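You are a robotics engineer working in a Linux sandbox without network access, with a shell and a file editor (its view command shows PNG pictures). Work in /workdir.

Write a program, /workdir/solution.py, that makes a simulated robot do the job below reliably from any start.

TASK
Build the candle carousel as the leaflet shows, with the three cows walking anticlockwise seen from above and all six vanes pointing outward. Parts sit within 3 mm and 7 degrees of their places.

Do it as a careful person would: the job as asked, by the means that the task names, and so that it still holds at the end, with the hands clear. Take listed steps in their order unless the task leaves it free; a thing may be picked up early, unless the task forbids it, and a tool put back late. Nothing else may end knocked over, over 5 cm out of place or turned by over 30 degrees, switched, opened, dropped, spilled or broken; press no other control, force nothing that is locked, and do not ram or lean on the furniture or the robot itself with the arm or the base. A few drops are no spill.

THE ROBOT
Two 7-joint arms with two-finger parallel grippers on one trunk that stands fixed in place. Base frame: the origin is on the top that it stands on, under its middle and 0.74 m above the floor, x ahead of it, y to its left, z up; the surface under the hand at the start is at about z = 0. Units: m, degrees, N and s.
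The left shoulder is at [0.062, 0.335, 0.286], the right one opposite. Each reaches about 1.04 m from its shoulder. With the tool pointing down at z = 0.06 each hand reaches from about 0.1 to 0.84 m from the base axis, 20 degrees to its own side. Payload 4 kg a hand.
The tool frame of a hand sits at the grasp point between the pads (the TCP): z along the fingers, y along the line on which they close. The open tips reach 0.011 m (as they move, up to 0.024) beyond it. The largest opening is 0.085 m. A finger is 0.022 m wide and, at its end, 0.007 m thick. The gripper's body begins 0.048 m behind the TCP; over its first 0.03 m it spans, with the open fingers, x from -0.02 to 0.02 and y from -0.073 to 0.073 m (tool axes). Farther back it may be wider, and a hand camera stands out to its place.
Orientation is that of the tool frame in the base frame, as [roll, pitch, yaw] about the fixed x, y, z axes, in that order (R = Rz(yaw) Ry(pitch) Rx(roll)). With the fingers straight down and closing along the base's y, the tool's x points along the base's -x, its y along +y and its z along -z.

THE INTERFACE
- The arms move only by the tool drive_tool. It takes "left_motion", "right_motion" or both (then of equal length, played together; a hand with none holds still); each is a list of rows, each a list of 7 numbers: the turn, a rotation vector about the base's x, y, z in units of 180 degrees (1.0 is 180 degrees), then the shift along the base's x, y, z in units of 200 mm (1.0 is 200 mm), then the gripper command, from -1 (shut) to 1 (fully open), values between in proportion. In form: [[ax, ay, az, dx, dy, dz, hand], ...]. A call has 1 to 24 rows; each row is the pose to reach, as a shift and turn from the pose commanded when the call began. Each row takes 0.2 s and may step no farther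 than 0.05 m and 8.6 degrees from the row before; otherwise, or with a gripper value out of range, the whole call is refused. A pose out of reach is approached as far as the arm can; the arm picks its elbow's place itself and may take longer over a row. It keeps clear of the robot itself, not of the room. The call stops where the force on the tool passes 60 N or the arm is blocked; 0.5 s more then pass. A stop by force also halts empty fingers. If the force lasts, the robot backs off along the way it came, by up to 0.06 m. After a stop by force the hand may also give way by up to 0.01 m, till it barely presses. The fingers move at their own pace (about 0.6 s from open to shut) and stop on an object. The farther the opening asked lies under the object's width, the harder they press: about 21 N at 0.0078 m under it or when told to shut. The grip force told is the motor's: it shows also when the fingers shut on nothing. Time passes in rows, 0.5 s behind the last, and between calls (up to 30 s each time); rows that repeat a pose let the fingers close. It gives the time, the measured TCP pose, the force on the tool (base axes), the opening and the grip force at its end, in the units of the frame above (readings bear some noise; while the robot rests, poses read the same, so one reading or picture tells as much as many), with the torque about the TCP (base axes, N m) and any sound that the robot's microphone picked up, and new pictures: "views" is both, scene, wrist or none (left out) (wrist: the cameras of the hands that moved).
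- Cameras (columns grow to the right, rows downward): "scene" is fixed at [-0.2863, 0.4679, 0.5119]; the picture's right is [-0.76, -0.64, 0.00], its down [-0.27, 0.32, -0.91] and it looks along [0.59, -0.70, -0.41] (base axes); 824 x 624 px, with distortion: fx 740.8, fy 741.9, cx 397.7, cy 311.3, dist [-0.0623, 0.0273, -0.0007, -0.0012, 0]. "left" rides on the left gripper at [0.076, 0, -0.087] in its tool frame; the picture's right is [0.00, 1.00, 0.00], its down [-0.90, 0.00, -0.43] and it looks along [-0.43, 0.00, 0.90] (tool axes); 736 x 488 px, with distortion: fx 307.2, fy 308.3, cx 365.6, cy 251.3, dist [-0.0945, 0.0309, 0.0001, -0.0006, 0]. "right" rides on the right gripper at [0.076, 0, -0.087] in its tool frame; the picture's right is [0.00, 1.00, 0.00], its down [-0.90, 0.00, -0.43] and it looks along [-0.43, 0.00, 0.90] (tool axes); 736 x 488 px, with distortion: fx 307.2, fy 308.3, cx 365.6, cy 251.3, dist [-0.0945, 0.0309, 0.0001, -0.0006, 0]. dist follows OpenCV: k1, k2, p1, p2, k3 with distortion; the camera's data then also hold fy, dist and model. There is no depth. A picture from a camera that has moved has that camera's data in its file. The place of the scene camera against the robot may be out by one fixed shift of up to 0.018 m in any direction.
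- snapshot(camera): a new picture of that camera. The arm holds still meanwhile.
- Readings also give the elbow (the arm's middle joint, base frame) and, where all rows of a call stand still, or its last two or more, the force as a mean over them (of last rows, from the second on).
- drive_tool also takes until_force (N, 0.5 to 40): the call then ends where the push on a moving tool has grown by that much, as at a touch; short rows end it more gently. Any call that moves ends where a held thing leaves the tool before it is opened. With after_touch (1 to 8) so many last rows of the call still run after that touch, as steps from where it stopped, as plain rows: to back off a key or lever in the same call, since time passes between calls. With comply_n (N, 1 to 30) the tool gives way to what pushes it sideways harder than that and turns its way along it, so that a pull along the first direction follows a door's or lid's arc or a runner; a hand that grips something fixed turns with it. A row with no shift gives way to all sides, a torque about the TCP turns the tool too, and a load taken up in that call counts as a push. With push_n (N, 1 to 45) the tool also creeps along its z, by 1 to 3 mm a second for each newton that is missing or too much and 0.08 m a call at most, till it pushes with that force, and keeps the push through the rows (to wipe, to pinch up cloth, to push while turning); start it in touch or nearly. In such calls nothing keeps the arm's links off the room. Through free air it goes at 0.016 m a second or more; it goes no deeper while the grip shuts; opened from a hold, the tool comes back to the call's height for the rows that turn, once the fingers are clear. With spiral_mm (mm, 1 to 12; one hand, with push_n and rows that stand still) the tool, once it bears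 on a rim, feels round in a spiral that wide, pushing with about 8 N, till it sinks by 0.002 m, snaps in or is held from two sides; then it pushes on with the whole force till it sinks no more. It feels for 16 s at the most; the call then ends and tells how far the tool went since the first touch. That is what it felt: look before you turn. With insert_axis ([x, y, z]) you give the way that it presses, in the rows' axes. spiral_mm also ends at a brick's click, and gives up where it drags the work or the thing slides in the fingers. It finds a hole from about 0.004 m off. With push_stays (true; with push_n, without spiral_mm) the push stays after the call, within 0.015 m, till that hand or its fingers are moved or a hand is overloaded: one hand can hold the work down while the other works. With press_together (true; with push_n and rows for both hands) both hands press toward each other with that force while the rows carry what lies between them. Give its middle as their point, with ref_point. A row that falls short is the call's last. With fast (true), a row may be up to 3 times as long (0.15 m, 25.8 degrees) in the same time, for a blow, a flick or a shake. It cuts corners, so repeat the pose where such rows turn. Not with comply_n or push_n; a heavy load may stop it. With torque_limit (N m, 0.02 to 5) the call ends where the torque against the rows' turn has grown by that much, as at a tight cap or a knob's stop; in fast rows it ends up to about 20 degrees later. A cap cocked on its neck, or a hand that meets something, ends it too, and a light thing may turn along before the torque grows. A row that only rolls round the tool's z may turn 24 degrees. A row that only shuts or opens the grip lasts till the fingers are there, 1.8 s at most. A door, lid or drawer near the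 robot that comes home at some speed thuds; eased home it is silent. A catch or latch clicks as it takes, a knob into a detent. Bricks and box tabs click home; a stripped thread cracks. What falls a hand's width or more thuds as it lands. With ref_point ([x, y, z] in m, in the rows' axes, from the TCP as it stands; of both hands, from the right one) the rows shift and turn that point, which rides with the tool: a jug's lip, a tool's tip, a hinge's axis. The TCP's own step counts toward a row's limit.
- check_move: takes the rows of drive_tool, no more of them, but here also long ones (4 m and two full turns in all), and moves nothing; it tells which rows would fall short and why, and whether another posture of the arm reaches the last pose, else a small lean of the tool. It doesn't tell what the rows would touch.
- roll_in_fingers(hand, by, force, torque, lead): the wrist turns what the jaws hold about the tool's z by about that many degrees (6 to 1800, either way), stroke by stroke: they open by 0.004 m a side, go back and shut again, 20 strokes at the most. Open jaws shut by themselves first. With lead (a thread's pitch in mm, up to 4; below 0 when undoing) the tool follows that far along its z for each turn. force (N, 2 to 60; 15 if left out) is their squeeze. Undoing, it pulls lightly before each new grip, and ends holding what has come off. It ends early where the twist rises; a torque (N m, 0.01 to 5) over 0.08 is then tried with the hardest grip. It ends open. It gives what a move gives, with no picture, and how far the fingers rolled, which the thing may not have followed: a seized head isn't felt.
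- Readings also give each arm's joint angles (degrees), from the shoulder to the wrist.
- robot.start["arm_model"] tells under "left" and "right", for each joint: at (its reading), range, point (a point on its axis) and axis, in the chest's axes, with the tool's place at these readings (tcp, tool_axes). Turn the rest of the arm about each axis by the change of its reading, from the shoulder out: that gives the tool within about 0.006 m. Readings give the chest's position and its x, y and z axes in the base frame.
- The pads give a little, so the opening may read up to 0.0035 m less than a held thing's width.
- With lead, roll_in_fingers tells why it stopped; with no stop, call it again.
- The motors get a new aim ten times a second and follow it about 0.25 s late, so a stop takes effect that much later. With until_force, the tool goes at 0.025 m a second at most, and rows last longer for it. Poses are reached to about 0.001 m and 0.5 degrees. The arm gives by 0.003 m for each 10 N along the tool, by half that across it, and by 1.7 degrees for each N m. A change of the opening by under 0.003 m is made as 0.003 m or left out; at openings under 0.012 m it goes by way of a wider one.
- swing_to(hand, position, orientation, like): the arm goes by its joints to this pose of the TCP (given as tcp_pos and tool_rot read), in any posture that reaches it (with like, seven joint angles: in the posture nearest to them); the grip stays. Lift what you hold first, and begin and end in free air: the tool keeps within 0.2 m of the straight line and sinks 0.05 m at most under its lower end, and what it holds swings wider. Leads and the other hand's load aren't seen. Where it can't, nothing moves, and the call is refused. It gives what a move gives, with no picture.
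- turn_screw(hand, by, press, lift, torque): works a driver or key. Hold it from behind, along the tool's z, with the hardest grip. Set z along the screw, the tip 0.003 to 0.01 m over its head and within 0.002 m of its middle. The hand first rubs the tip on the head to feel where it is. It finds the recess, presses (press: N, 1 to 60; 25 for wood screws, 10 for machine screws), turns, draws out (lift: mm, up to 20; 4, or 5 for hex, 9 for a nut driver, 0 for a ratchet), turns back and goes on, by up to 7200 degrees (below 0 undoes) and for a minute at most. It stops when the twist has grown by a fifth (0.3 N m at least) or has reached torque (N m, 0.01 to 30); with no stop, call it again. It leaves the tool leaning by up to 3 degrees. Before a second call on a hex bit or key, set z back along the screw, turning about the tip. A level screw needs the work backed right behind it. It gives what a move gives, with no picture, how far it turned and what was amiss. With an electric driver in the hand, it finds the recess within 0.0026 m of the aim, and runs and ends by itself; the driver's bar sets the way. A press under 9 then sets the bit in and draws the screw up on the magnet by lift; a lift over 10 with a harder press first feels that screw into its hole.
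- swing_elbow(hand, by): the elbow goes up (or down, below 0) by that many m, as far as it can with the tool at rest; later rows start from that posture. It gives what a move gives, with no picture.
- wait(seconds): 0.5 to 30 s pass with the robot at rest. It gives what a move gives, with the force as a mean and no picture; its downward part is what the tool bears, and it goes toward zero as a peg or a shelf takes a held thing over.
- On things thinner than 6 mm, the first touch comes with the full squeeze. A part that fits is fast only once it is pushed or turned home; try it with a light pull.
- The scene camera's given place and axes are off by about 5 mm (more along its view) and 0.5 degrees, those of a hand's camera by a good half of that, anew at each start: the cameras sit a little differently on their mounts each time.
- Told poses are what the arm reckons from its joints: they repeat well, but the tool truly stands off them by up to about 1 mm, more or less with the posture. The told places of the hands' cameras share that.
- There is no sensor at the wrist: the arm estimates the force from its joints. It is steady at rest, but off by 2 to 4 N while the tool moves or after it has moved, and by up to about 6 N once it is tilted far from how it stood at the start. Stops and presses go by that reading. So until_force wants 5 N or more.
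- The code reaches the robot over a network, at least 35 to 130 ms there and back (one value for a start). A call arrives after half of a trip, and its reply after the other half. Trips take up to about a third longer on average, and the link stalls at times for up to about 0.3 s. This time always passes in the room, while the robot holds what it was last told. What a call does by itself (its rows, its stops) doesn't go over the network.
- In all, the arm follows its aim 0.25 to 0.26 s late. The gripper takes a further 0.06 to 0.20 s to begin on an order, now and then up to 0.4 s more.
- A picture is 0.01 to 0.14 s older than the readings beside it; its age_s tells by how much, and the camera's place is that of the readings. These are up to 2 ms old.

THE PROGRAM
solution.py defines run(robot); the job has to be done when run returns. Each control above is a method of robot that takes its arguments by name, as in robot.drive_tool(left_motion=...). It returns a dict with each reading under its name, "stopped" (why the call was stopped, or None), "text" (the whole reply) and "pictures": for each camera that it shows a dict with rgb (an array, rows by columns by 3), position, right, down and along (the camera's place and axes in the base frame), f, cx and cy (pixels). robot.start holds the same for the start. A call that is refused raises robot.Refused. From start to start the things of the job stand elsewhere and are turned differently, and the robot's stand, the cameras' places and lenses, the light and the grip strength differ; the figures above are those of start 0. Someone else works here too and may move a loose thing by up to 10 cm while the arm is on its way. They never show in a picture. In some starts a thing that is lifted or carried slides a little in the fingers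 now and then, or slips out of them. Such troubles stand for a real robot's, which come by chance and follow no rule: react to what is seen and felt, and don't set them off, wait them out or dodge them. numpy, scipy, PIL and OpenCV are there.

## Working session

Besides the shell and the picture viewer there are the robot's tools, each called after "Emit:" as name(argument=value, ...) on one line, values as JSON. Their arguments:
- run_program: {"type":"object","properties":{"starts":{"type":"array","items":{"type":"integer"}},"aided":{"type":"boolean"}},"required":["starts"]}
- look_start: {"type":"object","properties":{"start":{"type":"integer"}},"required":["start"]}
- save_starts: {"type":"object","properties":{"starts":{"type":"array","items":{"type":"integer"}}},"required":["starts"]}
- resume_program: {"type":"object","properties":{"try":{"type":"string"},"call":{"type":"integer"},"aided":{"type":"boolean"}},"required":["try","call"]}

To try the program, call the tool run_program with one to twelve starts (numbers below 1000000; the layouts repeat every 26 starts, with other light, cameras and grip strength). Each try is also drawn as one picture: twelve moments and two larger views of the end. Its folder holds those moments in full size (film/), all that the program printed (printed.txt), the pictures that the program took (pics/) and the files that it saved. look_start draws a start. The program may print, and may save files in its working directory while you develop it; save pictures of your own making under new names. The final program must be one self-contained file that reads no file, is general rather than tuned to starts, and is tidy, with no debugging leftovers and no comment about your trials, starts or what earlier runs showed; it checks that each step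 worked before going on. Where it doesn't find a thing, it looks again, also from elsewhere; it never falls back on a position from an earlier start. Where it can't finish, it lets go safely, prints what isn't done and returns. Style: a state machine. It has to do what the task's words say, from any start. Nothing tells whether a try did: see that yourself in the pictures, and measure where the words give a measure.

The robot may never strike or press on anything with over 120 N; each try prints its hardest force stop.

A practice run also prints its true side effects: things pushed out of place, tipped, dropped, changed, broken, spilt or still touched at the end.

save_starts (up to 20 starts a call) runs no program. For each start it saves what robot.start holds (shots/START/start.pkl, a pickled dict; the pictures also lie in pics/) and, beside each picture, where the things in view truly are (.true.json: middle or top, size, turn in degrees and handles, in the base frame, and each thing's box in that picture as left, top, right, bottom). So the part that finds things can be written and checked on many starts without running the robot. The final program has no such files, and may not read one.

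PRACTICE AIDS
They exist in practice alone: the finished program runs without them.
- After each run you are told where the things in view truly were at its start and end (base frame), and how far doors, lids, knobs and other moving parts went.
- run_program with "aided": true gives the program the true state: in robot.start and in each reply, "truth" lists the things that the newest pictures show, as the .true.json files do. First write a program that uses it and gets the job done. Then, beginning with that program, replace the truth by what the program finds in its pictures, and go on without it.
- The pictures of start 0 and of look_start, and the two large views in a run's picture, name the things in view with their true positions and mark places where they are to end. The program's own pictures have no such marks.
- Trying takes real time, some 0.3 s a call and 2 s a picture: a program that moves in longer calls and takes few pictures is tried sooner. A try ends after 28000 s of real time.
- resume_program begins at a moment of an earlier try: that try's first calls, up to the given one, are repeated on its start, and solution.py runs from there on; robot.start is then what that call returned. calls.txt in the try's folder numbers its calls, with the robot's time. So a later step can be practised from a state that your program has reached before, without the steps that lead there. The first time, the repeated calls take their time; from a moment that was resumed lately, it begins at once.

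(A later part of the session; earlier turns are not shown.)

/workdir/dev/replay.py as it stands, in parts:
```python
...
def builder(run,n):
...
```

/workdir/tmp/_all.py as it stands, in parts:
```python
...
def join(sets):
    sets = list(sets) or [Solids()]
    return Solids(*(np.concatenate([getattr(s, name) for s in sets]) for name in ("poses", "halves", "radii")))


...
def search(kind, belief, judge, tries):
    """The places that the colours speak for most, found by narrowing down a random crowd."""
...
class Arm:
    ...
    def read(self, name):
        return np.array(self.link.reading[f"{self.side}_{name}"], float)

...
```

```bash
cd /workdir && for r in 022 026 027 028; do echo == $r; grep -H "does not sit\|does not go in" runs/${r}_start*/printed.txt | sed 's/.*start//; s/\/printed.txt:Setback: the//' | sort | uniq -c; done; python3 - <<'E'
import re,glob,numpy as np
for f in sorted(glob.glob('/workdir/runs/02[78]_start*/log.txt')):
    L=open(f).read().split('\n');out=[]
    for i,l in enumerate(L):
        if 'RELEASE' in l and i+1<len(L) and 'measure 2 vane' in L[i+1]:
            m=re.search(r'off \(([^)]*)\)',L[i+1]);v=[float(x) for x in m.group(1).replace('/','').split()];out.append(f'{v[2]:.1f}/{v[4]:.0f}')
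    print(f.split('/')[3],' '.join(out))
E
```

```text
== 022
      1 133 candle does not go in.
      1 135 candle does not sit in its place.
== 026
      1 212 vane does not sit in its place.
      1 222 candle does not sit in its place.
      1 223 candle does not sit in its place.
      1 226 vane does not go in.
      1 229 vane does not sit in its place.
== 027
== 028
      1 235 crossbar does not go in.
      3 235 hub does not go in.
      1 235 vane does not go in.
      3 235 vane does not sit in its place.
      1 271 candle does not sit in its place.
027_start234 
027_start235 0.7/3 0.8/3 0.6/2 0.7/3 0.7/3 0.6/3
027_start236 0.6/3 0.8/3 0.8/3 0.7/3 0.7/3 0.7/2
027_start237 
027_start239 0.6/3 0.8/4 0.7/3 0.7/4 0.7/3 0.7/3
027_start244 0.7/3 0.9/3 0.9/3 1.0/4 0.6/4 0.7/3
027_start246 0.6/3 0.6/3 0.6/3 0.8/3 0.8/3 0.7/3
027_start248 0.9/3 0.7/4 0.7/3 0.7/3 0.7/3 0.4/4
027_start251 0.9/4 1.1/4 0.8/3 0.5/3 0.4/4 0.5/3
027_start253 0.7/3 0.9/3 0.7/3 0.7/3 0.5/3 0.9/3
027_start254 0.7/3 0.2/1 0.7/3 0.7/4 0.6/3 0.8/3
027_start259 
028_start235 4.0/6 0.6/3 0.9/3 3.3/5 0.6/4 0.8/3 0.7/3 0.6/3 -2.8/1 0.4/4
028_start237 0.7/3 0.8/3 0.6/3 0.8/3 0.5/3 0.6/3
028_start246 0.8/3 0.8/4 0.5/3 0.6/3 0.6/3 0.4/3
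028_start251 0.8/4 0.8/3 0.5/3 0.4/4 0.6/3 0.7/4
028_start259 1.0/4 0.5/3 0.9/3 0.7/3 0.6/3 0.7/3
028_start261 0.5/3 0.8/3 0.6/4 0.5/3 0.7/4 0.9/3
028_start263 -0.1/0 0.8/3 0.8/3 0.6/4 0.4/3 0.8/4
028_start266 1.0/4 0.7/3 0.7/3 0.7/3 0.7/3 0.8/4
028_start268 0.7/3 0.7/4 0.6/3 0.7/3 0.7/3 0.3/4
028_start271 0.7/3 0.7/3 0.8/4 0.7/3 0.7/4 0.2/3
028_start275 0.7/3 0.7/3 0.7/3 0.5/3 0.6/3 0.6/4
028_start284 0.6/3 0.8/3 0.7/3 0.7/4 0.7/3 0.5/4
```

```bash
cd /workdir && cat src/l_plan.py
```

```text
# ------------------------------------------------------------------ choosing grasps, postures and places

PASS_COST = 2.0
HOVER, RAKE_GAP = 4 * MM, 5 * MM
TABLE_MIDDLE = np.array([0.28, 0, 0])
Pick = collections.namedtuple("Pick", "cost hand part grasp posture to_build")
Drag = collections.namedtuple("Drag", "cost hand part tool posture way pressed")
Fitting = collections.namedtuple("Fitting", "cost seat same grasp posture")
Meeting = collections.namedtuple("Meeting", "cost grasp giving taking")
Resting = collections.namedtuple("Resting", "cost place posture")


def cheapest(options, count=1, usable=bool):
    """The cheapest usable one of the first so many options that are not None, or else of the next so many."""
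    options, found = filter(None, options), None
    for _ in range(3):
        found = found or next(filter(usable, sorted(itertools.islice(options, count), key=lambda option: option[0])[:4]), None)
    return found


def posture_for(hand, poses, world):
    """The cost of the best posture at the first pose from which straight moves reach the others, and that posture."""
    for q, cost in itertools.islice(zip(*hand.postures(poses[0], world)), 5):
        if hand.follow(q, poses[1:], world) is not None:
            return 0.3 * cost, q
    return None


def repeats(tools, earlier):
    """For each pose of the tool, how many of the earlier ones were much the same."""
    return sum((norm(tools[:, :3, 3] - tool[:3, 3]) < 0.015) & (np.abs(tools[:, :3, 1] @ tool[:3, 1]) > 0.9)
               & (tools[:, :3, 2] @ tool[:3, 2] > 0.9) for tool in earlier)


class Planner:
    def __init__(self, scene, hands):
        self.scene, self.hands = scene, hands
        self.tried, self.dragged, self.watched, self.takers_for = [], [], [], {}

    def room_for(self, hand, *without):
        """The world of one hand while the other is parked."""
        return self.scene.solids(*without) + hand.other.solids(hand.other.parked(), hand_solids(OPEN), 0.01)

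    def next_move(self):
        """What brings the job on: clearing the site and what the carousel would hem in, then fetching a part that is due.
        If later parts bar the way back for one that has come out, they are taken down."""
        scene, kind = self.scene, self.scene.open_seats()[0].kind
        scene.level_round_parts()
        on_site, due = scene.on_site(), [part for part in scene.loose() if part.kind is kind]
        if not due:
            raise Trouble(f"no {kind.name} was found")
        if not on_site and scene.built_ahead() and np.isinf(self.takers(due[0])[1]).all():
            for seat in scene.built_ahead():
                on_site.append(scene.built.pop(seat))
        if len(on_site) > 1 or on_site and on_site[0] not in due:
            return self.fetch(on_site, False)
        return self.fetch([part for part in scene.loose() if part not in due and self.hemmed_in(part)], False) or self.fetch(on_site or due, True)

    def hemmed_in(self, part):
        """Whether a part lies so near the base that it will be hard to get at when its turn comes."""
        if norm(part.middle - self.scene.of(BASE)[0].middle) > 0.18:
            return False
        fixed = self.scene.solids(*self.scene.loose())
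        now, later = (self.pick_costs(part, world).min() for world in (fixed, fixed + self.scene.carousel(part.kind)))
        return later > 1.9 and (later > now + 0.5 or np.isinf(now))

    def fetch(self, parts, to_build):
        """The pick that gets hold of one of these parts, or else the pick or drag that helps to free one."""
        scene, centre = self.scene, self.scene.of(BASE)[0].middle
        covering = [other for part in parts for other in scene.lying_on(part)]
        free = sorted((part for part in parts if not scene.lying_on(part)),
                      key=lambda part: self.pick_costs(part, scene.solids(part)).min() + 10 * norm(part.middle - centre))
        hindering = (other for part in parts for other in self.hindering(part, to_build))
        return (cheapest((self.pick(part, to_build) for part in free), 2)
                or cheapest(self.pick(part, False) for part in itertools.chain(covering, hindering, parts))
                or cheapest(map(self.drag, covering + parts)))

    def hindering(self, part, to_build):
        """The loose neighbours of a part without which it could be picked up."""
        things = self.scene.things
        near = [other for other in self.scene.loose() if other is not part and clearance(part.kind.solids, part.place, other.solids(), 0.1)[0] < 0.08]
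        for other in sorted(near, key=lambda other: norm(other.middle - part.middle)):
            self.scene.things = [thing for thing in things if thing is not other]
            freed = self.pick(part, to_build)
            self.scene.things = things
            if freed:
                yield other

    def goals(self, part):
        return [(seat, same) for seat in self.scene.open_seats() if seat.kind is part.kind for same in same_places(part.kind)]

    def fitting_costs(self, part, grasps):
        """For each goal and grasp, what speaks against building the part in so."""
        goals, world = self.goals(part), self.scene.solids(part)
        costs = np.full((len(goals), len(grasps)), np.inf)
        for row, (seat, same) in zip(costs, goals):
            row[grasps.final] = grasps[grasps.final].building(part.kind, self.scene.goal(seat) @ same, world)
        return costs

    def takers(self, part):
        """Grasps worth passing the part to, and for each hand what it costs to build it in by way of each."""
        key = part.kind, len(self.scene.built)
        if key not in self.takers_for:
            grasps, world = grasps_of(part.kind), self.scene.solids(part)
            final = grasps[grasps.final]
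            costs = final.costs + np.min([final.building(part.kind, self.scene.goal(seat), world) for seat in self.scene.open_seats()], 0)
            last = final[final.best(costs, 3, 60)]
            takers = last + grasps[grasps.best(grasps.costs, 1)]
            rests = np.full((2, len(takers)), np.inf)
            for side, i in itertools.product(range(2), range(len(last))):
                fitting = self.fitting(self.hands[side], part, last[i])
                rests[side, i] = fitting.cost if fitting else np.inf
            steps = takers.passing(takers) + takers.costs + PASS_COST
            for _ in range(2):
                rests = np.minimum(rests, (steps + rests[::-1, None]).min(2))
            self.takers_for[key] = takers, rests + takers.costs + PASS_COST
        return self.takers_for[key]

    def pick_costs(self, part, world):
        """What speaks against each grasp. One that has been tried at this very place is shunned, and after two tries ruled out."""
        grasps = grasps_of(part.kind)
        tries = repeats(part.place @ grasps.tools, self.tried)
        return grasps.costs + grasps.strain(part.place, world) + np.where(tries < 2, 4 * tries, np.inf)

    def pick(self, part, to_build):
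        """The best way to pick up a part, with a view to building it in or only to moving it aside."""
        costs = self.pick_costs(part, self.scene.solids(part))
        chosen = grasps_of(part.kind).best(costs, 4, 160)
        grasps, costs = grasps_of(part.kind)[chosen], costs[chosen]

        def option(hand, i, rest, direct):
            tool, world = part.place @ grasps.tools[i], self.room_for(hand, part)
            entry = way_out(tool, -tool[:3, 2], hand_solids(grasps.openings[i]), self.scene.solids(), STAND_OFF)
            found = posture_for(hand, [entry, tool, shift(0.06 * Z) @ tool], world)
            if found and direct:
                fitting = self.fitting(hand, part, grasps[i])
                found, rest = fitting and found, fitting and fitting.cost
            return found and Pick(costs[i] + found[0] + rest, hand, part, grasps[i], found[1], to_build)

        def best(rests, direct=False):
            order = sorted(np.argwhere(np.isfinite(rests)), key=lambda pair: costs[pair[1]] + rests[pair[0], pair[1]])
            return cheapest((option(self.hands[side], i, rests[side, i], direct) for side, i in order), 10,
                            lambda pick: pick.hand.route(pick.posture, self.room_for(pick.hand), pick.grasp.openings[0]))

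        if not to_build or not len(grasps):
            return best(np.zeros((2, len(grasps))))
        plan = best(np.tile(self.fitting_costs(part, grasps).min(0), (2, 1)), True)
        if plan and plan.cost < costs[0] + PASS_COST + 2:
            return plan
        takers, rests = self.takers(part)
        return cheapest([plan, best((grasps.passing(takers) + rests[::-1, None]).min(2) + 0.5)], 2)

    def ways_out(self, part):
        """The best few free ways to slide a part, each with what it will then cost to pick it up, also if it lags and strays."""
        start, beside = part.place, join([self.scene.room()] + [thing.solids() for thing in self.scene.others(part)])
        touch = min(clearance(part.kind.solids, start, beside)[0], 2 * MM) - 1.5 * MM
        ways = [length * level(degrees) for degrees in range(0, 360, 20) for length in (0.025, 0.05, 0.09)]
        ways = [way for way in ways if clearance(part.kind.solids, [shift(k / 8 * way) @ start for k in range(1, 9)], beside).min() > touch]

        def remoteness(spot):
            return 10 * norm(spot - TABLE_MIDDLE) + 50 * sum(max(0.22 - norm((spot - hand.kin.shoulder)[:2]), 0) for hand in self.hands)

        def rough(way):
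            there = Thing(part.kind, shift(way) @ start)
            return (min(self.pick_costs(there, TABLE + beside).min(), 8) - 30 * clearance(part.kind.solids, there.place, beside, 0.04)[0]
                    + remoteness(there.middle))

        def pick_cost(way):
            part.place = shift(way) @ start
            pick = self.pick(part, False)
            part.place = start
            return min(pick.cost, 10) if pick else 10

        def close(way):
            ends = [way] + [0.75 * apply(turn(Z, degrees), way) for degrees in (-20, 20)]
            return np.mean([pick_cost(end) for end in ends]) + 20 * norm(way) + remoteness(part.middle + way), way

        return sorted(map(close, sorted(ways, key=rough)[:16]), key=lambda way: way[0])[:5]

    def drag(self, part):
        """How to draw a part that cannot be gripped to where it can, with the shut fingers behind it or else pressed on it."""
        scene, pads, world = self.scene, hand_solids(0), self.scene.solids(part)
        leans = [(0, 0)] + list(itertools.product((18, 32), range(0, 360, 45)))
        tips = np.array([turn(level(about_axis), lean) @ turn(Z, heading) @ turn(X, 180) @ shift(-tip_reach(0) * Z)
                         for lean, about_axis in leans for heading in range(0, 360, 30)])

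        def closing_in(tools, direction, solids, gap):
            for _ in range(8):
                tools[:, :3, 3] += np.outer(clearance(pads, tools, solids, 0.05) - gap, direction)
            return tools

        body, underside = apply(part.place, part.shape.pieces[0].mean(0)), clearance(part.kind.solids, part.place, TABLE, 1)[0]
        on_top = closing_in(shift(body + 0.03 * Z) @ tips, -Z, part.solids(), 0)
        low = closing_in(shift((body + part.middle) / 2) @ tips, -Z, TABLE, max(underside, 0) + 3 * MM)

        def options(gain, way, tools, pressed):
            coming = [clearance(pads, tools @ shift(-step * Z), world if pressed else scene.solids(), 0.012) for step in (0, 0.01, 0.025, STAND_OFF)]
            gaps = np.min(coming + [clearance(pads, shift(share * way) @ tools, world, 0.012) for share in (0.25, 0.5, 0.75, 1)], 0)
            off_middle = norm((tools[:, :3, 3] + tip_reach(0) * tools[:, :3, 2] - part.middle)[:, :2])
            costs = (gain + 0.004 / np.maximum(gaps, MM) + (np.arccos(-tools[:, 2, 2].clip(-1, 1)) / 0.5) ** 2
                     + (4 if pressed else 40 * off_middle) + 4 * repeats(tools, self.dragged))
            return [(cost, way, tool, hand, pressed) for cost, tool in zip(costs[gaps > 2 * MM], tools[gaps > 2 * MM]) for hand in self.hands]

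        def option(cost, way, tool, hand, pressed):
            entry = way_out(tool, -tool[:3, 2], pads, scene.solids(), STAND_OFF)
            found = posture_for(hand, [entry, tool, shift(way) @ tool, shift(way + 0.04 * Z) @ tool], self.room_for(hand, part))
            return found and Drag(cost + found[0], hand, part, tool, found[1], way, pressed)

        order = []
        for gain, way in self.ways_out(part):
            behind = closing_in(shift(-0.07 * unit(way)) @ low, unit(way), part.solids(), RAKE_GAP)
            behind = behind[clearance(pads, shift(2.5 * RAKE_GAP * unit(way)) @ behind, part.solids()) < 0]
            order += options(gain, way, on_top, True) + options(gain, way + RAKE_GAP * unit(way), behind, False)
        order.sort(key=lambda each: each[0])
        return cheapest(itertools.starmap(option, order), 8, lambda drag: drag.hand.route(drag.posture, self.room_for(drag.hand), 0))

    def fitting(self, hand, part, grasp, now=False):
        """The best seat for a part that is held so, and the posture over it; for now, with a free way there."""
        narrow = Grasps(grasp.tools, grasp.widths, np.minimum(grasp.widths + 4 * MM, OPEN), grasp.costs, grasp.final)
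        grasps = grasp + narrow
        goals, costs, world = self.goals(part), self.fitting_costs(part, grasps) + [0, 0.3], self.room_for(hand, part)
        loaded = hand_solids(grasp.widths[0]) + part.kind.solids.at(inverse(grasp.tools[0]))

        def option(k, i):
            seat, same = goals[k]
            tool = self.scene.goal(seat) @ same @ grasp.tools[0]
            entry = way_out(self.scene.mouths(seat)[0] @ same @ grasp.tools[0], Z, loaded, world, 0.02)
            found = posture_for(hand, [entry, tool, tool @ shift(-STAND_OFF * Z)], world)
            return found and Fitting(costs[k, i] + found[0], seat, same, grasps[i], found[1])

        best = costs.min(1)
        return cheapest((option(k, costs[k].argmin()) for k in np.argsort(best)[:np.isfinite(best).sum()]), 6,
                        lambda fitting: not now or hand.route(fitting.posture, world))

    def passing(self, giver):
        """The best way to pass on the part in a hand."""
        takers, rests = self.takers(giver.part)
        costs = giver.grasp.passing(takers)[0] + rests[self.hands.index(giver.other)]
        return cheapest((self.meeting(giver, takers[i], costs[i]) for i in takers.best(costs, 1, 16)), 3)

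    def meeting(self, giver, grasp, cost):
        """Where the hands can meet, low over the work top and with each arm on its own side."""
        taker, world = giver.other, self.scene.solids(giver.part)
        give, take = giver.grasp.tools[0], grasp.tools[0]
        apart = give[:3, 2] - take[:3, 2]
        upward = -give[:3, 2] - take[:3, 2] + 0.05 * give[:3, 0]
        own = frame(upward, apart, (give[:3, 3] + take[:3, 3]) / 2)
        spots = np.array(list(itertools.product((0.24, 0.32), (-0.1, 0.02, 0.1, 0.18), (0.09, 0.13, 0.18, 0.24, 0.3),
                                                (-35, 0, 35), (-40, -20, 0, 20, 40), (-20, 0, 20))))
        side = 90 if taker.side == "left" else -90
        places = np.array([upright(spot[:3], side + spot[3]) @ turn(X, spot[4]) @ turn(Y, spot[5]) for spot in spots]) @ inverse(own)
        stand_off = take @ shift(-1.6 * STAND_OFF * Z)
        both = join([giver.hand().at(give), giver.hand().at(give @ shift(-STAND_OFF * Z)),
                     hand_solids(grasp.openings[0]).at(take), hand_solids(grasp.openings[0]).at(stand_off)])
        over_base = norm(spots[:, :2] - self.scene.of(BASE)[0].place[:2, 3]) < 0.12
        wishes = 5 * spots[:, 2] + np.abs(spots[:, 3:]) @ [0.004, 0.005, 0.006] + over_base + np.abs(spots[:, 1] - 0.05)
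        wishes[clearance(both, places, world, 0.03) < 0.025] = np.inf

        def option(k):
            giving = posture_for(giver, [places[k] @ give, places[k] @ give @ shift(-STAND_OFF * Z)], world + taker.column)
            if giving:
                taking = posture_for(taker, [places[k] @ stand_off, places[k] @ take], world + giver.solids(giving[1], PALM))
                return taking and Meeting(cost + 0.5 * (wishes[k] + giving[0] + taking[0]), grasp, giving[1], taking[1])

        return cheapest(map(option, np.argsort(wishes)[:min(np.isfinite(wishes).sum(), 80)]), 8,
                        lambda meeting: giver.route(meeting.giving, self.room_for(giver, giver.part)))

    def resting(self, hand):
        """A free place on the work top for the part in a hand, which keeps its lie if the hand is over it; a pillar is tipped over."""
        part, scene = hand.part, self.scene
        loaded, world = hand.hand().at(hand.grasp.tools[0]), self.room_for(hand, part)
        lies = [pose(part.place[:3, :3]) @ shift(-part.shape.middle)]
        if hand.tool[2, 2] > -0.5:
            lies = [align(hand.tool[:3, 2], -Z) @ lies[0]]
        if part.kind is PILLAR and abs(part.place[2, 2]) > 0.5:
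            lies = [turn(level(degrees), 65) @ lies[0] for degrees in range(0, 360, 90)]
        lies = [shift((0.1 + MM - clearance(loaded, shift(0.1 * Z) @ lie, TABLE, 1)[0]) * Z) @ lie for lie in lies]
        spots = np.array(list(itertools.product(np.arange(0.12, 0.46, 0.02), np.arange(scene.wall + 0.12, 0.3, 0.02), [0], range(0, 360, 45))))
        places = (np.array([upright(spot[:3], spot[3]) for spot in spots])[:, None] @ np.array(lies)).reshape(-1, 4, 4)
        standing_about = join([scene.room(), hand.column, hand.other.column] + [thing.solids() for thing in scene.others(part)])
        gaps = clearance(part.kind.solids, places, standing_about, 0.05)
        from_site = norm(places[:, :2, 3] - scene.of(BASE)[0].place[:2, 3])
        costs = 60 * (0.05 - gaps) + 30 * np.maximum(0.19 - from_site, 0) + 3 * norm(places[:, :2, 3] - TABLE_MIDDLE[:2])
        costs[gaps < 0.008] = np.inf
        later = world + scene.carousel()

        def option(k):
            tool, strain = places[k] @ hand.grasp.tools[0], hand.grasp.strain(shift(2 * MM * Z) @ places[k], later, 100)[0]
            found = np.isfinite(strain) and posture_for(hand, [way_out(tool, Z, hand.hand(), world, 0.03), tool, tool @ shift(-STAND_OFF * Z)], world)
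            return found and Resting(costs[k] + strain + found[0], places[k], found[1])

        return cheapest(map(option, np.argsort(costs)[:min(np.isfinite(costs).sum(), 400)]), 12, lambda resting: hand.route(resting.posture, world))

    def lookout(self, holder, seat):
        """A posture of the free arm from which its camera sees the held part go into its seat."""
        watcher, part = holder.other, holder.part
        goal = self.scene.goal(seat)
        lift = part.middle[2] - apply(goal, part.shape.middle)[2]
        seated = shift(-lift * Z) @ holder.tool
        things = self.scene.solids(part)
        swept = join([holder.hand().at(holder.tool), holder.hand().at(seated), hand_solids(holder.grasp.openings[0]).at(seated @ shift(-STAND_OFF * Z))])
        world = things + swept + holder.solids()
        hover = shift((seat.depth + HOVER) * Z)
        centre = goal[:3, 3] + (seat.depth / 2 + HOVER) * Z
        marks = apply(hover @ shift(-lift * Z) @ part.place, part.shape.patches[0][::2])
        weights = 1 / np.maximum(norm(marks - centre), 0.015)
        hiding = Hulls.around(hand_solids(holder.width).at(hover @ seated) + join(thing.solids() for thing in self.scene.others(part)))
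        own_sight = unit((apply(hover @ seated, CAMERA[:3, 3]) - centre) * [1, 1, 0])
        tools, wishes = [], []
        earlier = [unit(eye - centre) for watched_seat, eye in self.watched if watched_seat is seat]
        for azimuth, elevation in itertools.product(range(0, 360, 15), (20, 30, 42, 54)):
            way = unit(level(azimuth) + math.tan(math.radians(elevation)) * Z)
            wish = 5 * np.average(hiding.hide(marks, centre + 0.17 * way, 2 * MM), weights=weights)
            wish += 3 * (way @ own_sight) ** 2 + elevation / (12 if part.kind is HUB else 50) + sum(way @ before > 0.9 for before in earlier)
            for distance, aside, roll in itertools.product((0.14, 0.17, 0.21), ((0, -22), (0, 0), (28, -10), (-28, -10)), range(0, 360, 45)):
                camera = frame(-way, np.cross(Z, way), centre + distance * way) @ turn(Z, roll) @ turn(X, aside[1]) @ turn(Y, aside[0])
                tools.append(camera @ inverse(CAMERA))
                wishes.append(wish + 8 * distance)
        tools = np.array(tools)
        wishes = np.array(wishes) + (np.arccos(-tools[:, 2, 2]) / 1.1) ** 2
        wrists = tools[:, :3, 3] - 0.3 * tools[:, :3, 2]
        own_side = (wrists - centre) @ unit(watcher.kin.shoulder - holder.kin.shoulder)
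        wishes += 3 * np.maximum(norm(wrists - watcher.kin.shoulder) - 0.5, 0) + 5 * np.maximum(0.12 - own_side, 0)
        order = np.argsort(wishes)[:3000]
        order = order[clearance(watcher.hand(), tools[order], world, 0.02) > 0.015]

        def option(k):
            found = posture_for(watcher, tools[k:k + 1], world)
            return found and (wishes[k] + found[0], found[1])

        found = cheapest(map(option, order[:600]), 16, lambda found: watcher.route(found[1], watcher.surroundings()))
        if not found:
            return watcher.parked()
        self.watched.append((seat, apply(watcher.kin.tool_at(found[1]), CAMERA[:3, 3])))
        return found[1]
```

```bash
cd /workdir && cat src/k_hand.py; sed -n 1,243p src/h_arm.py | grep -n "def \|\"\"\"" | cut -c1-170
```

```text
# ------------------------------------------------------------------ an arm with its camera and what it holds

PARKED = {"left": (-10, -18, 0, 80, 0, 105), "right": (-25, -20, -25, 76, 0, 105)}
CLEAR, EMPTY = 0.018, 0.6 * MM


def way_out(tool, direction, hand, world, least):
    """The nearest pose in a direction, at least so far off, at which the hand is well clear of the world."""
    poses = np.array([shift(step * direction) @ tool for step in np.arange(least, 0.2, 0.01)])
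    gaps = clearance(hand, poses, world, CLEAR)
    blocked = np.flatnonzero(gaps < min(gaps[0], MM) - 1e-4)
    return poses[gaps[:blocked[0] if len(blocked) else None].argmax()]


class Hand(Arm):
    def __init__(self, link, side, scene):
        super().__init__(link, side)
        self.scene, self.lens = scene, Lens(link.reading["pictures"][side])
        self.other = self.part = self.grasp = None

    def surroundings(self):
        return self.scene.solids(self.part, self.other.part) + self.other.solids(margin=0.01)

    def parked(self):
        return np.r_[np.radians(PARKED[self.side]), np.clip(self.joints[6], -2.5, 2.5)]

    def go(self, q, *unseen):
        if difference(self.kin.tool_at(q), self.tool)[0] > 0.01 or np.abs(q - self.joints).max() > 0.2:
            things = join([TABLE] + [thing.solids() for thing in self.scene.others(self.part, self.other.part)])
            if clearance(self.hand(), self.tool, things)[0] < -3 * MM:
                raise Trouble(f"the {self.side} hand is not clear of the things round it")
            self.travel(q, join([self.surroundings(), *unseen]))

    def bring(self, q, opening, *unseen):
        """Take the empty hand somewhere, with the fingers no wider on the way than they have to be."""
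        if opening < self.opening:
            self.set_fingers(opening)
        self.go(q, *unseen)
        if opening > self.opening:
            self.set_fingers(opening)

    def park(self, *unseen):
        self.go(self.parked(), *unseen)

    def make_room(self):
        """Park the other arm, after this one if this one is in its way."""
        if self.other.route(self.other.parked(), self.other.surroundings()) is None:
            self.park()
        self.other.park()

    def moved(self):
        if self.part:
            self.part.place = self.tool @ inverse(self.grasp.tools[0])
            if not self.has(self.grasp):
                raise Trouble(f"the {self.part.kind.name} slipped in the {self.side} hand")

    def has(self, grasp):
        return self.width > EMPTY and abs(self.width - grasp.widths[0]) < 4 * MM

    def grip_again(self):
        """Let the fingers finish shutting on a part that has slipped. If they are empty, or may have caught
        something else, it has to be looked for."""
        part, grasp, around = self.part, self.grasp, self.surroundings()
        self.forget()
        self.set_fingers(0)
        if self.has(grasp) or self.width > EMPTY and clearance(finger_solids(0), self.tool, around)[0] > 0:
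            self.hold(part, grasp)
        else:
            self.scene.things.remove(part)

    def hold(self, part, grasp):
        """Note how the part sits in the fingers now."""
        self.part, self.grasp = part, Grasps([inverse(part.place) @ self.tool], [self.width], *grasp.columns[2:])
        self.load = part.kind.solids.at(inverse(self.grasp.tools[0]))

    def belief(self, doubt):
        """How the held part may have moved: the pads let it slide and turn only between them."""
        pads = self.tool @ shift((tip_reach(self.width) - 5 * MM) * Z)
        return Belief(self.part.place, doubt * np.array([2, 6, 2]), doubt * MM * np.array([1.5, 0.7, 1.5]), pads)

    def forget(self):
        self.part, self.grasp, self.load = None, None, Solids()

    def shut(self, grasp):
        self.set_fingers(0)
        if not self.has(grasp):
            raise Trouble(f"the {self.side} hand shut to {self.width / MM:.0f} mm instead of {grasp.widths[0] / MM:.0f}")

    def let_go(self):
        opening = max(self.grasp.openings[0], self.width + 4 * MM)
        self.forget()
        self.set_fingers(opening)

    def reach(self, target, pace=0.005):
        """Move straight, feeling for anything in the way. A push that is gone at rest may be the arm's own friction."""
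        before = self.read("wrist_force")
        if self.slide(target, pace, until_force=8):
            if norm(self.read("wrist_force") - before) > 5 or self.slide(target, pace, until_force=8):
                raise Trouble(f"the {self.side} hand met something")

    def hop(self, target):
        """Go to a pose that is very near by way of one above it, since the joints stick over short ways."""
        above = shift(2.5 * MM * Z) @ target
        if difference(self.aim, above)[1] > 6 and self.slide(above) or self.drive([above, above, target]):
            raise Trouble(f"the {self.side} hand was stopped")

    def lower(self, most, lag):
        """Go down in small steps till something bears the hand, so that it stays so far over its aim."""
        start = self.aim
        for depth in np.linspace(0, most, math.ceil(max(most, 0) / (1.3 * MM)) + 1)[1:]:
            if self.drive([shift(-depth * Z) @ start]):
                raise Trouble(f"the {self.side} hand was stopped")
            if self.tool[2, 3] - start[2, 3] + depth > lag:
                return

    def leave(self, direction, least):
        """Move straight till the hand is well clear of everything."""
        if self.slide(way_out(self.aim, direction, self.hand(), self.surroundings(), least), 0.012):
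            raise Trouble(f"the {self.side} hand was stopped as it left")

    def back_off(self):
        self.leave(-self.tool[:3, 2], STAND_OFF)

    def put_down(self):
        """Set what is held on whatever is under it."""
        self.slide(shift(-self.tool[2, 3] * Z) @ self.aim, 0.003, until_force=6)
        self.let_go()

    def look(self):
        picture = self.link.call("snapshot", camera=self.side)["pictures"][self.side]
        own = (finger_solids(self.width).grown(MM) + PALM.only([1])).at(self.tool)
        return View(self.lens, picture, own + self.other.solids(hand=hand_solids(self.other.width).grown(MM)))
6:    """A step did not go as planned."""
15:    """Postures, routes and moves of one arm, kept clear of the solids it is given."""
17:    def __init__(self, link, side):
35:    def read(self, name):
39:    def tool(self):
43:    def joints(self):
47:    def width(self):
50:    def hand(self, widest=OPEN):
53:    def moved(self):
54:        """Called after each move."""
56:    def solids(self, q=None, hand=None, margin=0.0):
57:        """The whole arm in a posture, as an obstacle for the other one."""
62:    def limb_gaps(self, q, world, cap=0.05):
63:        """Clearance of the links from the world, and of the hand from the shoulders."""
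70:    def postures(self, target, world, near=None):
71:        """Postures that reach a pose with the links clear, and their costs, the best first."""
88:    def follow(self, q, targets, world):
89:        """The posture after straight moves through these poses, or None if a limit or solid is in the way."""
103:    def gaps_along(self, q, world, hand):
104:        """How much room a posture leaves; the links are thicker than they need be, so theirs counts for more."""
108:    def route(self, goal, world, opening=OPEN, seed=0):
109:        """Postures to pass on a free way to the goal posture, with the fingers no wider than so, or None."""
117:        def free(a, b):
151:    def joined(first, second):
152:        """The postures from the root of one tree by way of two nodes to the root of the other."""
153:        def branch(node):
158:    def length(path):
162:    def shortened(path, free):
163:        """The path with its corners cut."""
171:    def swing(self, q):
172:        """Go straight in joint space, in pieces so short that the arm has no call to seek a way of its own."""
195:    def travel(self, goal, world):
202:    def drive(self, targets, **options):
203:        """One call that passes these poses, one to a row; tells why it stopped, if it did."""
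214:    def slide(self, target, pace=0.025, **options):
215:        """Move the tool straight to a pose, so many metres to a row."""
226:    def set_fingers(self, opening):
232:    """The robot's interface, with the newest readings kept."""
234:    def __init__(self, robot):
237:    def call(self, name, **arguments):
```

```bash
cd /workdir && export OPENBLAS_NUM_THREADS=1 && cat > tmp/q1.py <<'E'
exec(open('/workdir/dev/replay.py').read())
import re
for run in ('027_start235','028_start235'):
    ns=sorted(int(f[-8:-4]) for f in glob.glob(f'/workdir/runs/{run}/state*.pkl'))
    last=None
    for n in ns[1:]:
        if n>1700: break
        b=builder(run,n)
        o=[np.r_[h.lens.offset[:3,3]*1e3,np.degrees(cv2.Rodrigues(h.lens.offset[:3,:3])[0].ravel())].round(2) for h in b.hands]
        if last is None or any(np.abs(a-c).max()>.005 for a,c in zip(o,last)): print(run,n,*o)
        last=o
    L=open(f'/workdir/runs/{run}/log.txt').read()
    for k in ('platter','cow','pillar','candle','crossbar','hub','vane'):
        print(k,np.round(np.percentile([float(x) for x in re.findall(r'(?:fine|measure) 2 '+k+r' \([^)]*\) s([\d.]+)',L)],[10,50,90]),2))
E
timeout 500 python3 tmp/q1.py; grep -n "TROUBLE\|ENTER" runs/028_start235/log.txt | cut -c1-130 | head -60
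```

```text
027_start235 51 [-0.55  3.33  3.74 -0.12 -0.1   0.02] [ 2.54  0.17 -6.83 -0.16 -0.37 -0.23]
platter [0.9  0.9  0.92]
cow [0.61 0.74 0.77]
pillar [0.61 0.64 0.82]
candle [0.69 0.73 0.8 ]
crossbar [0.73 0.85 0.87]
hub [0.8  0.91 0.94]
vane [0.77 0.8  0.85]
028_start235 51 [-0.58  2.85  4.68 -0.16 -0.1   0.01] [ 0.64  0.25 -3.7  -0.04 -0.08 -0.09]
platter [0.89 0.9  0.92]
cow [0.73 0.75 0.78]
pillar [0.69 0.73 0.81]
candle [0.68 0.76 0.83]
crossbar [0.66 0.81 0.87]
hub [0.61 0.63 0.75]
vane [0.6  0.7  0.82]
36:[154 327s 638r]   ENTER platter 0 [0. 0. 0.] IN (0.3 0.4 -0.6 / 0.2 0.1 0.0)
51:[202 391s 731r]   ENTER cow 0 [0. 0. 0.] IN (-0.1 -0.2 0.2 / 0.0 -0.0 0.1)
82:[290 542s 969r]   ENTER cow 0 [0. 0. 0.] IN (0.4 -0.1 0.1 / 0.3 0.1 0.3)
98:[335 624s 1069r] TROUBLE the cow slipped in the left hand
114:[434 841s 1342r]   ENTER pillar 0 [0. 0. 0.] IN (-0.3 0.3 0.8 / 0.6 0.3 0.1)
139:[515 954s 1495r]   ENTER pillar 0 [0. 0. 0.] IN (0.4 -0.1 -0.1 / 0.1 -0.4 0.2)
149:[533 990s 1547r] TROUBLE the candle slipped in the left hand
164:[627 1173s 1832r]   ENTER candle 0 [0. 0. 0.] IN (0.2 0.0 1.3 / -0.5 -0.3 0.2)
172:[640 1217s 1939r] TROUBLE the right hand met something
190:[751 1455s 2217r]   ENTER candle 0 [0. 0. 0.] IN (0.4 0.1 3.0 / 0.3 -0.3 0.4)
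215:[823 1555s 2379r]   ENTER crossbar 0 [0. 0. 0.] rim (0.4 -11.2 37.2 / -1.1 0.2 0.2)
222:[846 1577s 2426r]   ENTER crossbar 0 [0. 0. 0.] rim (-0.1 -8.8 37.4 / -0.5 -0.4 0.2)
229:[870 1600s 2477r]   ENTER crossbar 0 [0.52 0.47 0.  ] rim (-0.5 -7.9 37.2 / -0.3 0.2 0.1)
236:[894 1623s 2530r]   ENTER crossbar 0 [-0.52 -0.47  0.  ] rim (0.5 -9.5 37.1 / -0.4 0.0 -0.4)
243:[917 1647s 2597r]   ENTER crossbar 0 [-0.47  0.52  0.  ] rim (-0.4 -12.5 36.8 / 0.1 -0.2 -0.0)
248:[935 1667s 2657r]   ENTER crossbar 0 [ 0.47 -0.52  0.  ] rim (0.3 -10.2 37.9 / 0.8 -0.3 -0.0)
255:[959 1690s 2718r]   ENTER crossbar 0 [0.27 1.27 0.  ] rim (-0.8 -10.1 39.0 / 0.1 -0.1 -0.5)
262:[982 1712s 2768r]   ENTER crossbar 0 [-0.27 -1.27  0.  ] rim (1.2 -9.7 37.0 / -0.0 -0.2 -0.3)
269:[1005 1736s 2838r]   ENTER crossbar 0 [-1.27  0.27  0.  ] rim (-0.8 -10.0 37.3 / -0.5 -0.1 -0.4)
276:[1029 1760s 2891r]   ENTER crossbar 0 [ 1.27 -0.27  0.  ] rim (0.9 -10.4 37.4 / -0.2 -0.0 -0.3)
277:[1029 1760s 2891r] TROUBLE the crossbar does not go in
297:[1086 1847s 3064r]   ENTER crossbar 0 [0. 0. 0.] IN (0.1 -0.0 27.9 / -0.2 0.3 -0.2)
304:[1118 1869s 3109r]   ENTER crossbar 1 [0. 0. 0.] IN (0.2 0.8 0.0 / 0.3 -0.1 0.3)
314:[1136 1898s 3142r] TROUBLE the hub slipped in the left hand
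333:[1255 2154s 3487r]   ENTER hub 0 [0. 0. 0.] IN (-0.4 0.7 1.6 / 0.0 0.5 -0.0)
350:[1308 2218s 3593r]   ENTER vane 0 [0. 0. 0.] IN (-0.0 -0.1 2.9 / -1.0 1.3 0.1)
354:[1317 2228s 3617r] TROUBLE the vane does not sit in its place
367:[1420 2453s 3879r]   ENTER vane 0 [0. 0. 0.] IN (-0.8 -0.7 -0.4 / 0.0 0.4 -0.1)
388:[1478 2572s 4062r]   ENTER vane 0 [0. 0. 0.] rim (0.4 0.7 12.5 / -0.7 -0.3 -0.1)
391:[1486 2579s 4080r]   ENTER vane 0 [0. 0. 0.] rim (-0.2 0.5 12.6 / 0.2 0.2 0.4)
398:[1507 2596s 4121r]   ENTER vane 0 [0.52 0.47 0.  ] rim (-0.8 1.3 13.3 / -0.2 1.0 -0.3)
402:[1527 2612s 4165r]   ENTER vane 0 [-0.52 -0.47  0.  ] IN (0.5 -0.2 0.7 / 0.3 -0.3 -0.2)
418:[1571 2723s 4312r] TROUBLE the vane cannot be built in as it is held
438:[1633 2837s 4484r]   ENTER vane 0 [0. 0. 0.] IN (0.5 0.8 -0.1 / -0.2 -0.3 0.1)
442:[1637 2841s 4491r] TROUBLE the vane does not sit in its place
452:[1710 3031s 4677r] TROUBLE the vane cannot be made out
468:[1750 3111s 4808r] TROUBLE the vane cannot be made out
474:[1762 3145s 4847r] TROUBLE the vane cannot be made out
497:[1862 3376s 5104r] TROUBLE the vane is not where it was expected
542:[2040 3708s 5495r]   ENTER hub 0 [0. 0. 0.] rim (0.2 -0.1 15.9 / -0.4 -0.5 0.0)
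548:[2059 3720s 5520r]   ENTER hub 0 [0. 0. 0.] rim (-0.2 -0.0 15.9 / 0.6 -0.9 -0.0)
551:[2069 3727s 5535r]   ENTER hub 0 [0.52 0.47 0.  ] rim (-0.1 -0.7 16.3 / -0.2 0.2 -0.4)
558:[2091 3740s 5563r]   ENTER hub 0 [-0.52 -0.47  0.  ] rim (0.5 0.3 16.5 / -0.3 0.2 -0.1)
563:[2107 3751s 5585r]   ENTER hub 0 [-0.47  0.52  0.  ] rim (0.4 -0.9 15.9 / 0.2 0.0 0.3)
569:[2126 3763s 5610r]   ENTER hub 0 [ 0.47 -0.52  0.  ] rim (-0.5 0.0 15.8 / -0.7 -0.4 -0.2)
572:[2137 3771s 5625r]   ENTER hub 0 [0.27 1.27 0.  ] rim (-0.4 -1.2 17.0 / 0.5 -1.0 0.3)
578:[2157 3784s 5653r]   ENTER hub 0 [-0.27 -1.27  0.  ] rim (0.7 0.9 16.6 / -0.2 -0.2 0.3)
583:[2173 3795s 5675r]   ENTER hub 0 [-1.27  0.27  0.  ] rim (1.0 -0.3 16.1 / 0.1 -1.0 -0.5)
589:[2192 3807s 5702r]   ENTER hub 0 [ 1.27 -0.27  0.  ] rim (-1.5 -0.1 16.3 / 0.2 0.0 0.1)
590:[2192 3807s 5702r] TROUBLE the hub does not go in
600:[2218 3835s 5748r]   ENTER hub 0 [0. 0. 0.] rim (0.2 0.2 16.3 / 0.0 0.1 0.0)
603:[2228 3842s 5762r]   ENTER hub 0 [0. 0. 0.] rim (-0.3 -0.3 15.6 / 0.0 -0.1 0.5)
607:[2241 3851s 5780r]   ENTER hub 0 [0.52 0.47 0.  ] rim (-0.9 -0.4 15.7 / -0.3 -0.1 -0.1)
610:[2251 3858s 5794r]   ENTER hub 0 [-0.52 -0.47  0.  ] rim (0.8 0.5 15.8 / 0.2 -0.1 -0.1)
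613:[2261 3865s 5808r]   ENTER hub 0 [-0.47  0.52  0.  ] rim (0.2 -1.2 15.4 / -0.6 -0.2 0.5)
616:[2272 3873s 5824r]   ENTER hub 0 [ 0.47 -0.52  0.  ] rim (-0.4 1.1 16.9 / 0.4 -0.1 -0.0)
621:[2288 3883s 5847r]   ENTER hub 0 [0.27 1.27 0.  ] rim (-0.1 -1.0 16.0 / -0.1 0.2 -0.1)
624:[2298 3890s 5861r]   ENTER hub 0 [-0.27 -1.27  0.  ] rim (0.4 0.8 15.9 / 0.0 0.0 -0.0)
629:[2314 3901s 5883r]   ENTER hub 0 [-1.27  0.27  0.  ] rim (1.1 -0.9 16.0 / -0.1 0.1 -0.1)
634:[2330 3911s 5905r]   ENTER hub 0 [ 1.27 -0.27  0.  ] rim (-1.7 0.7 15.7 / -0.2 -0.1 -0.3)
```

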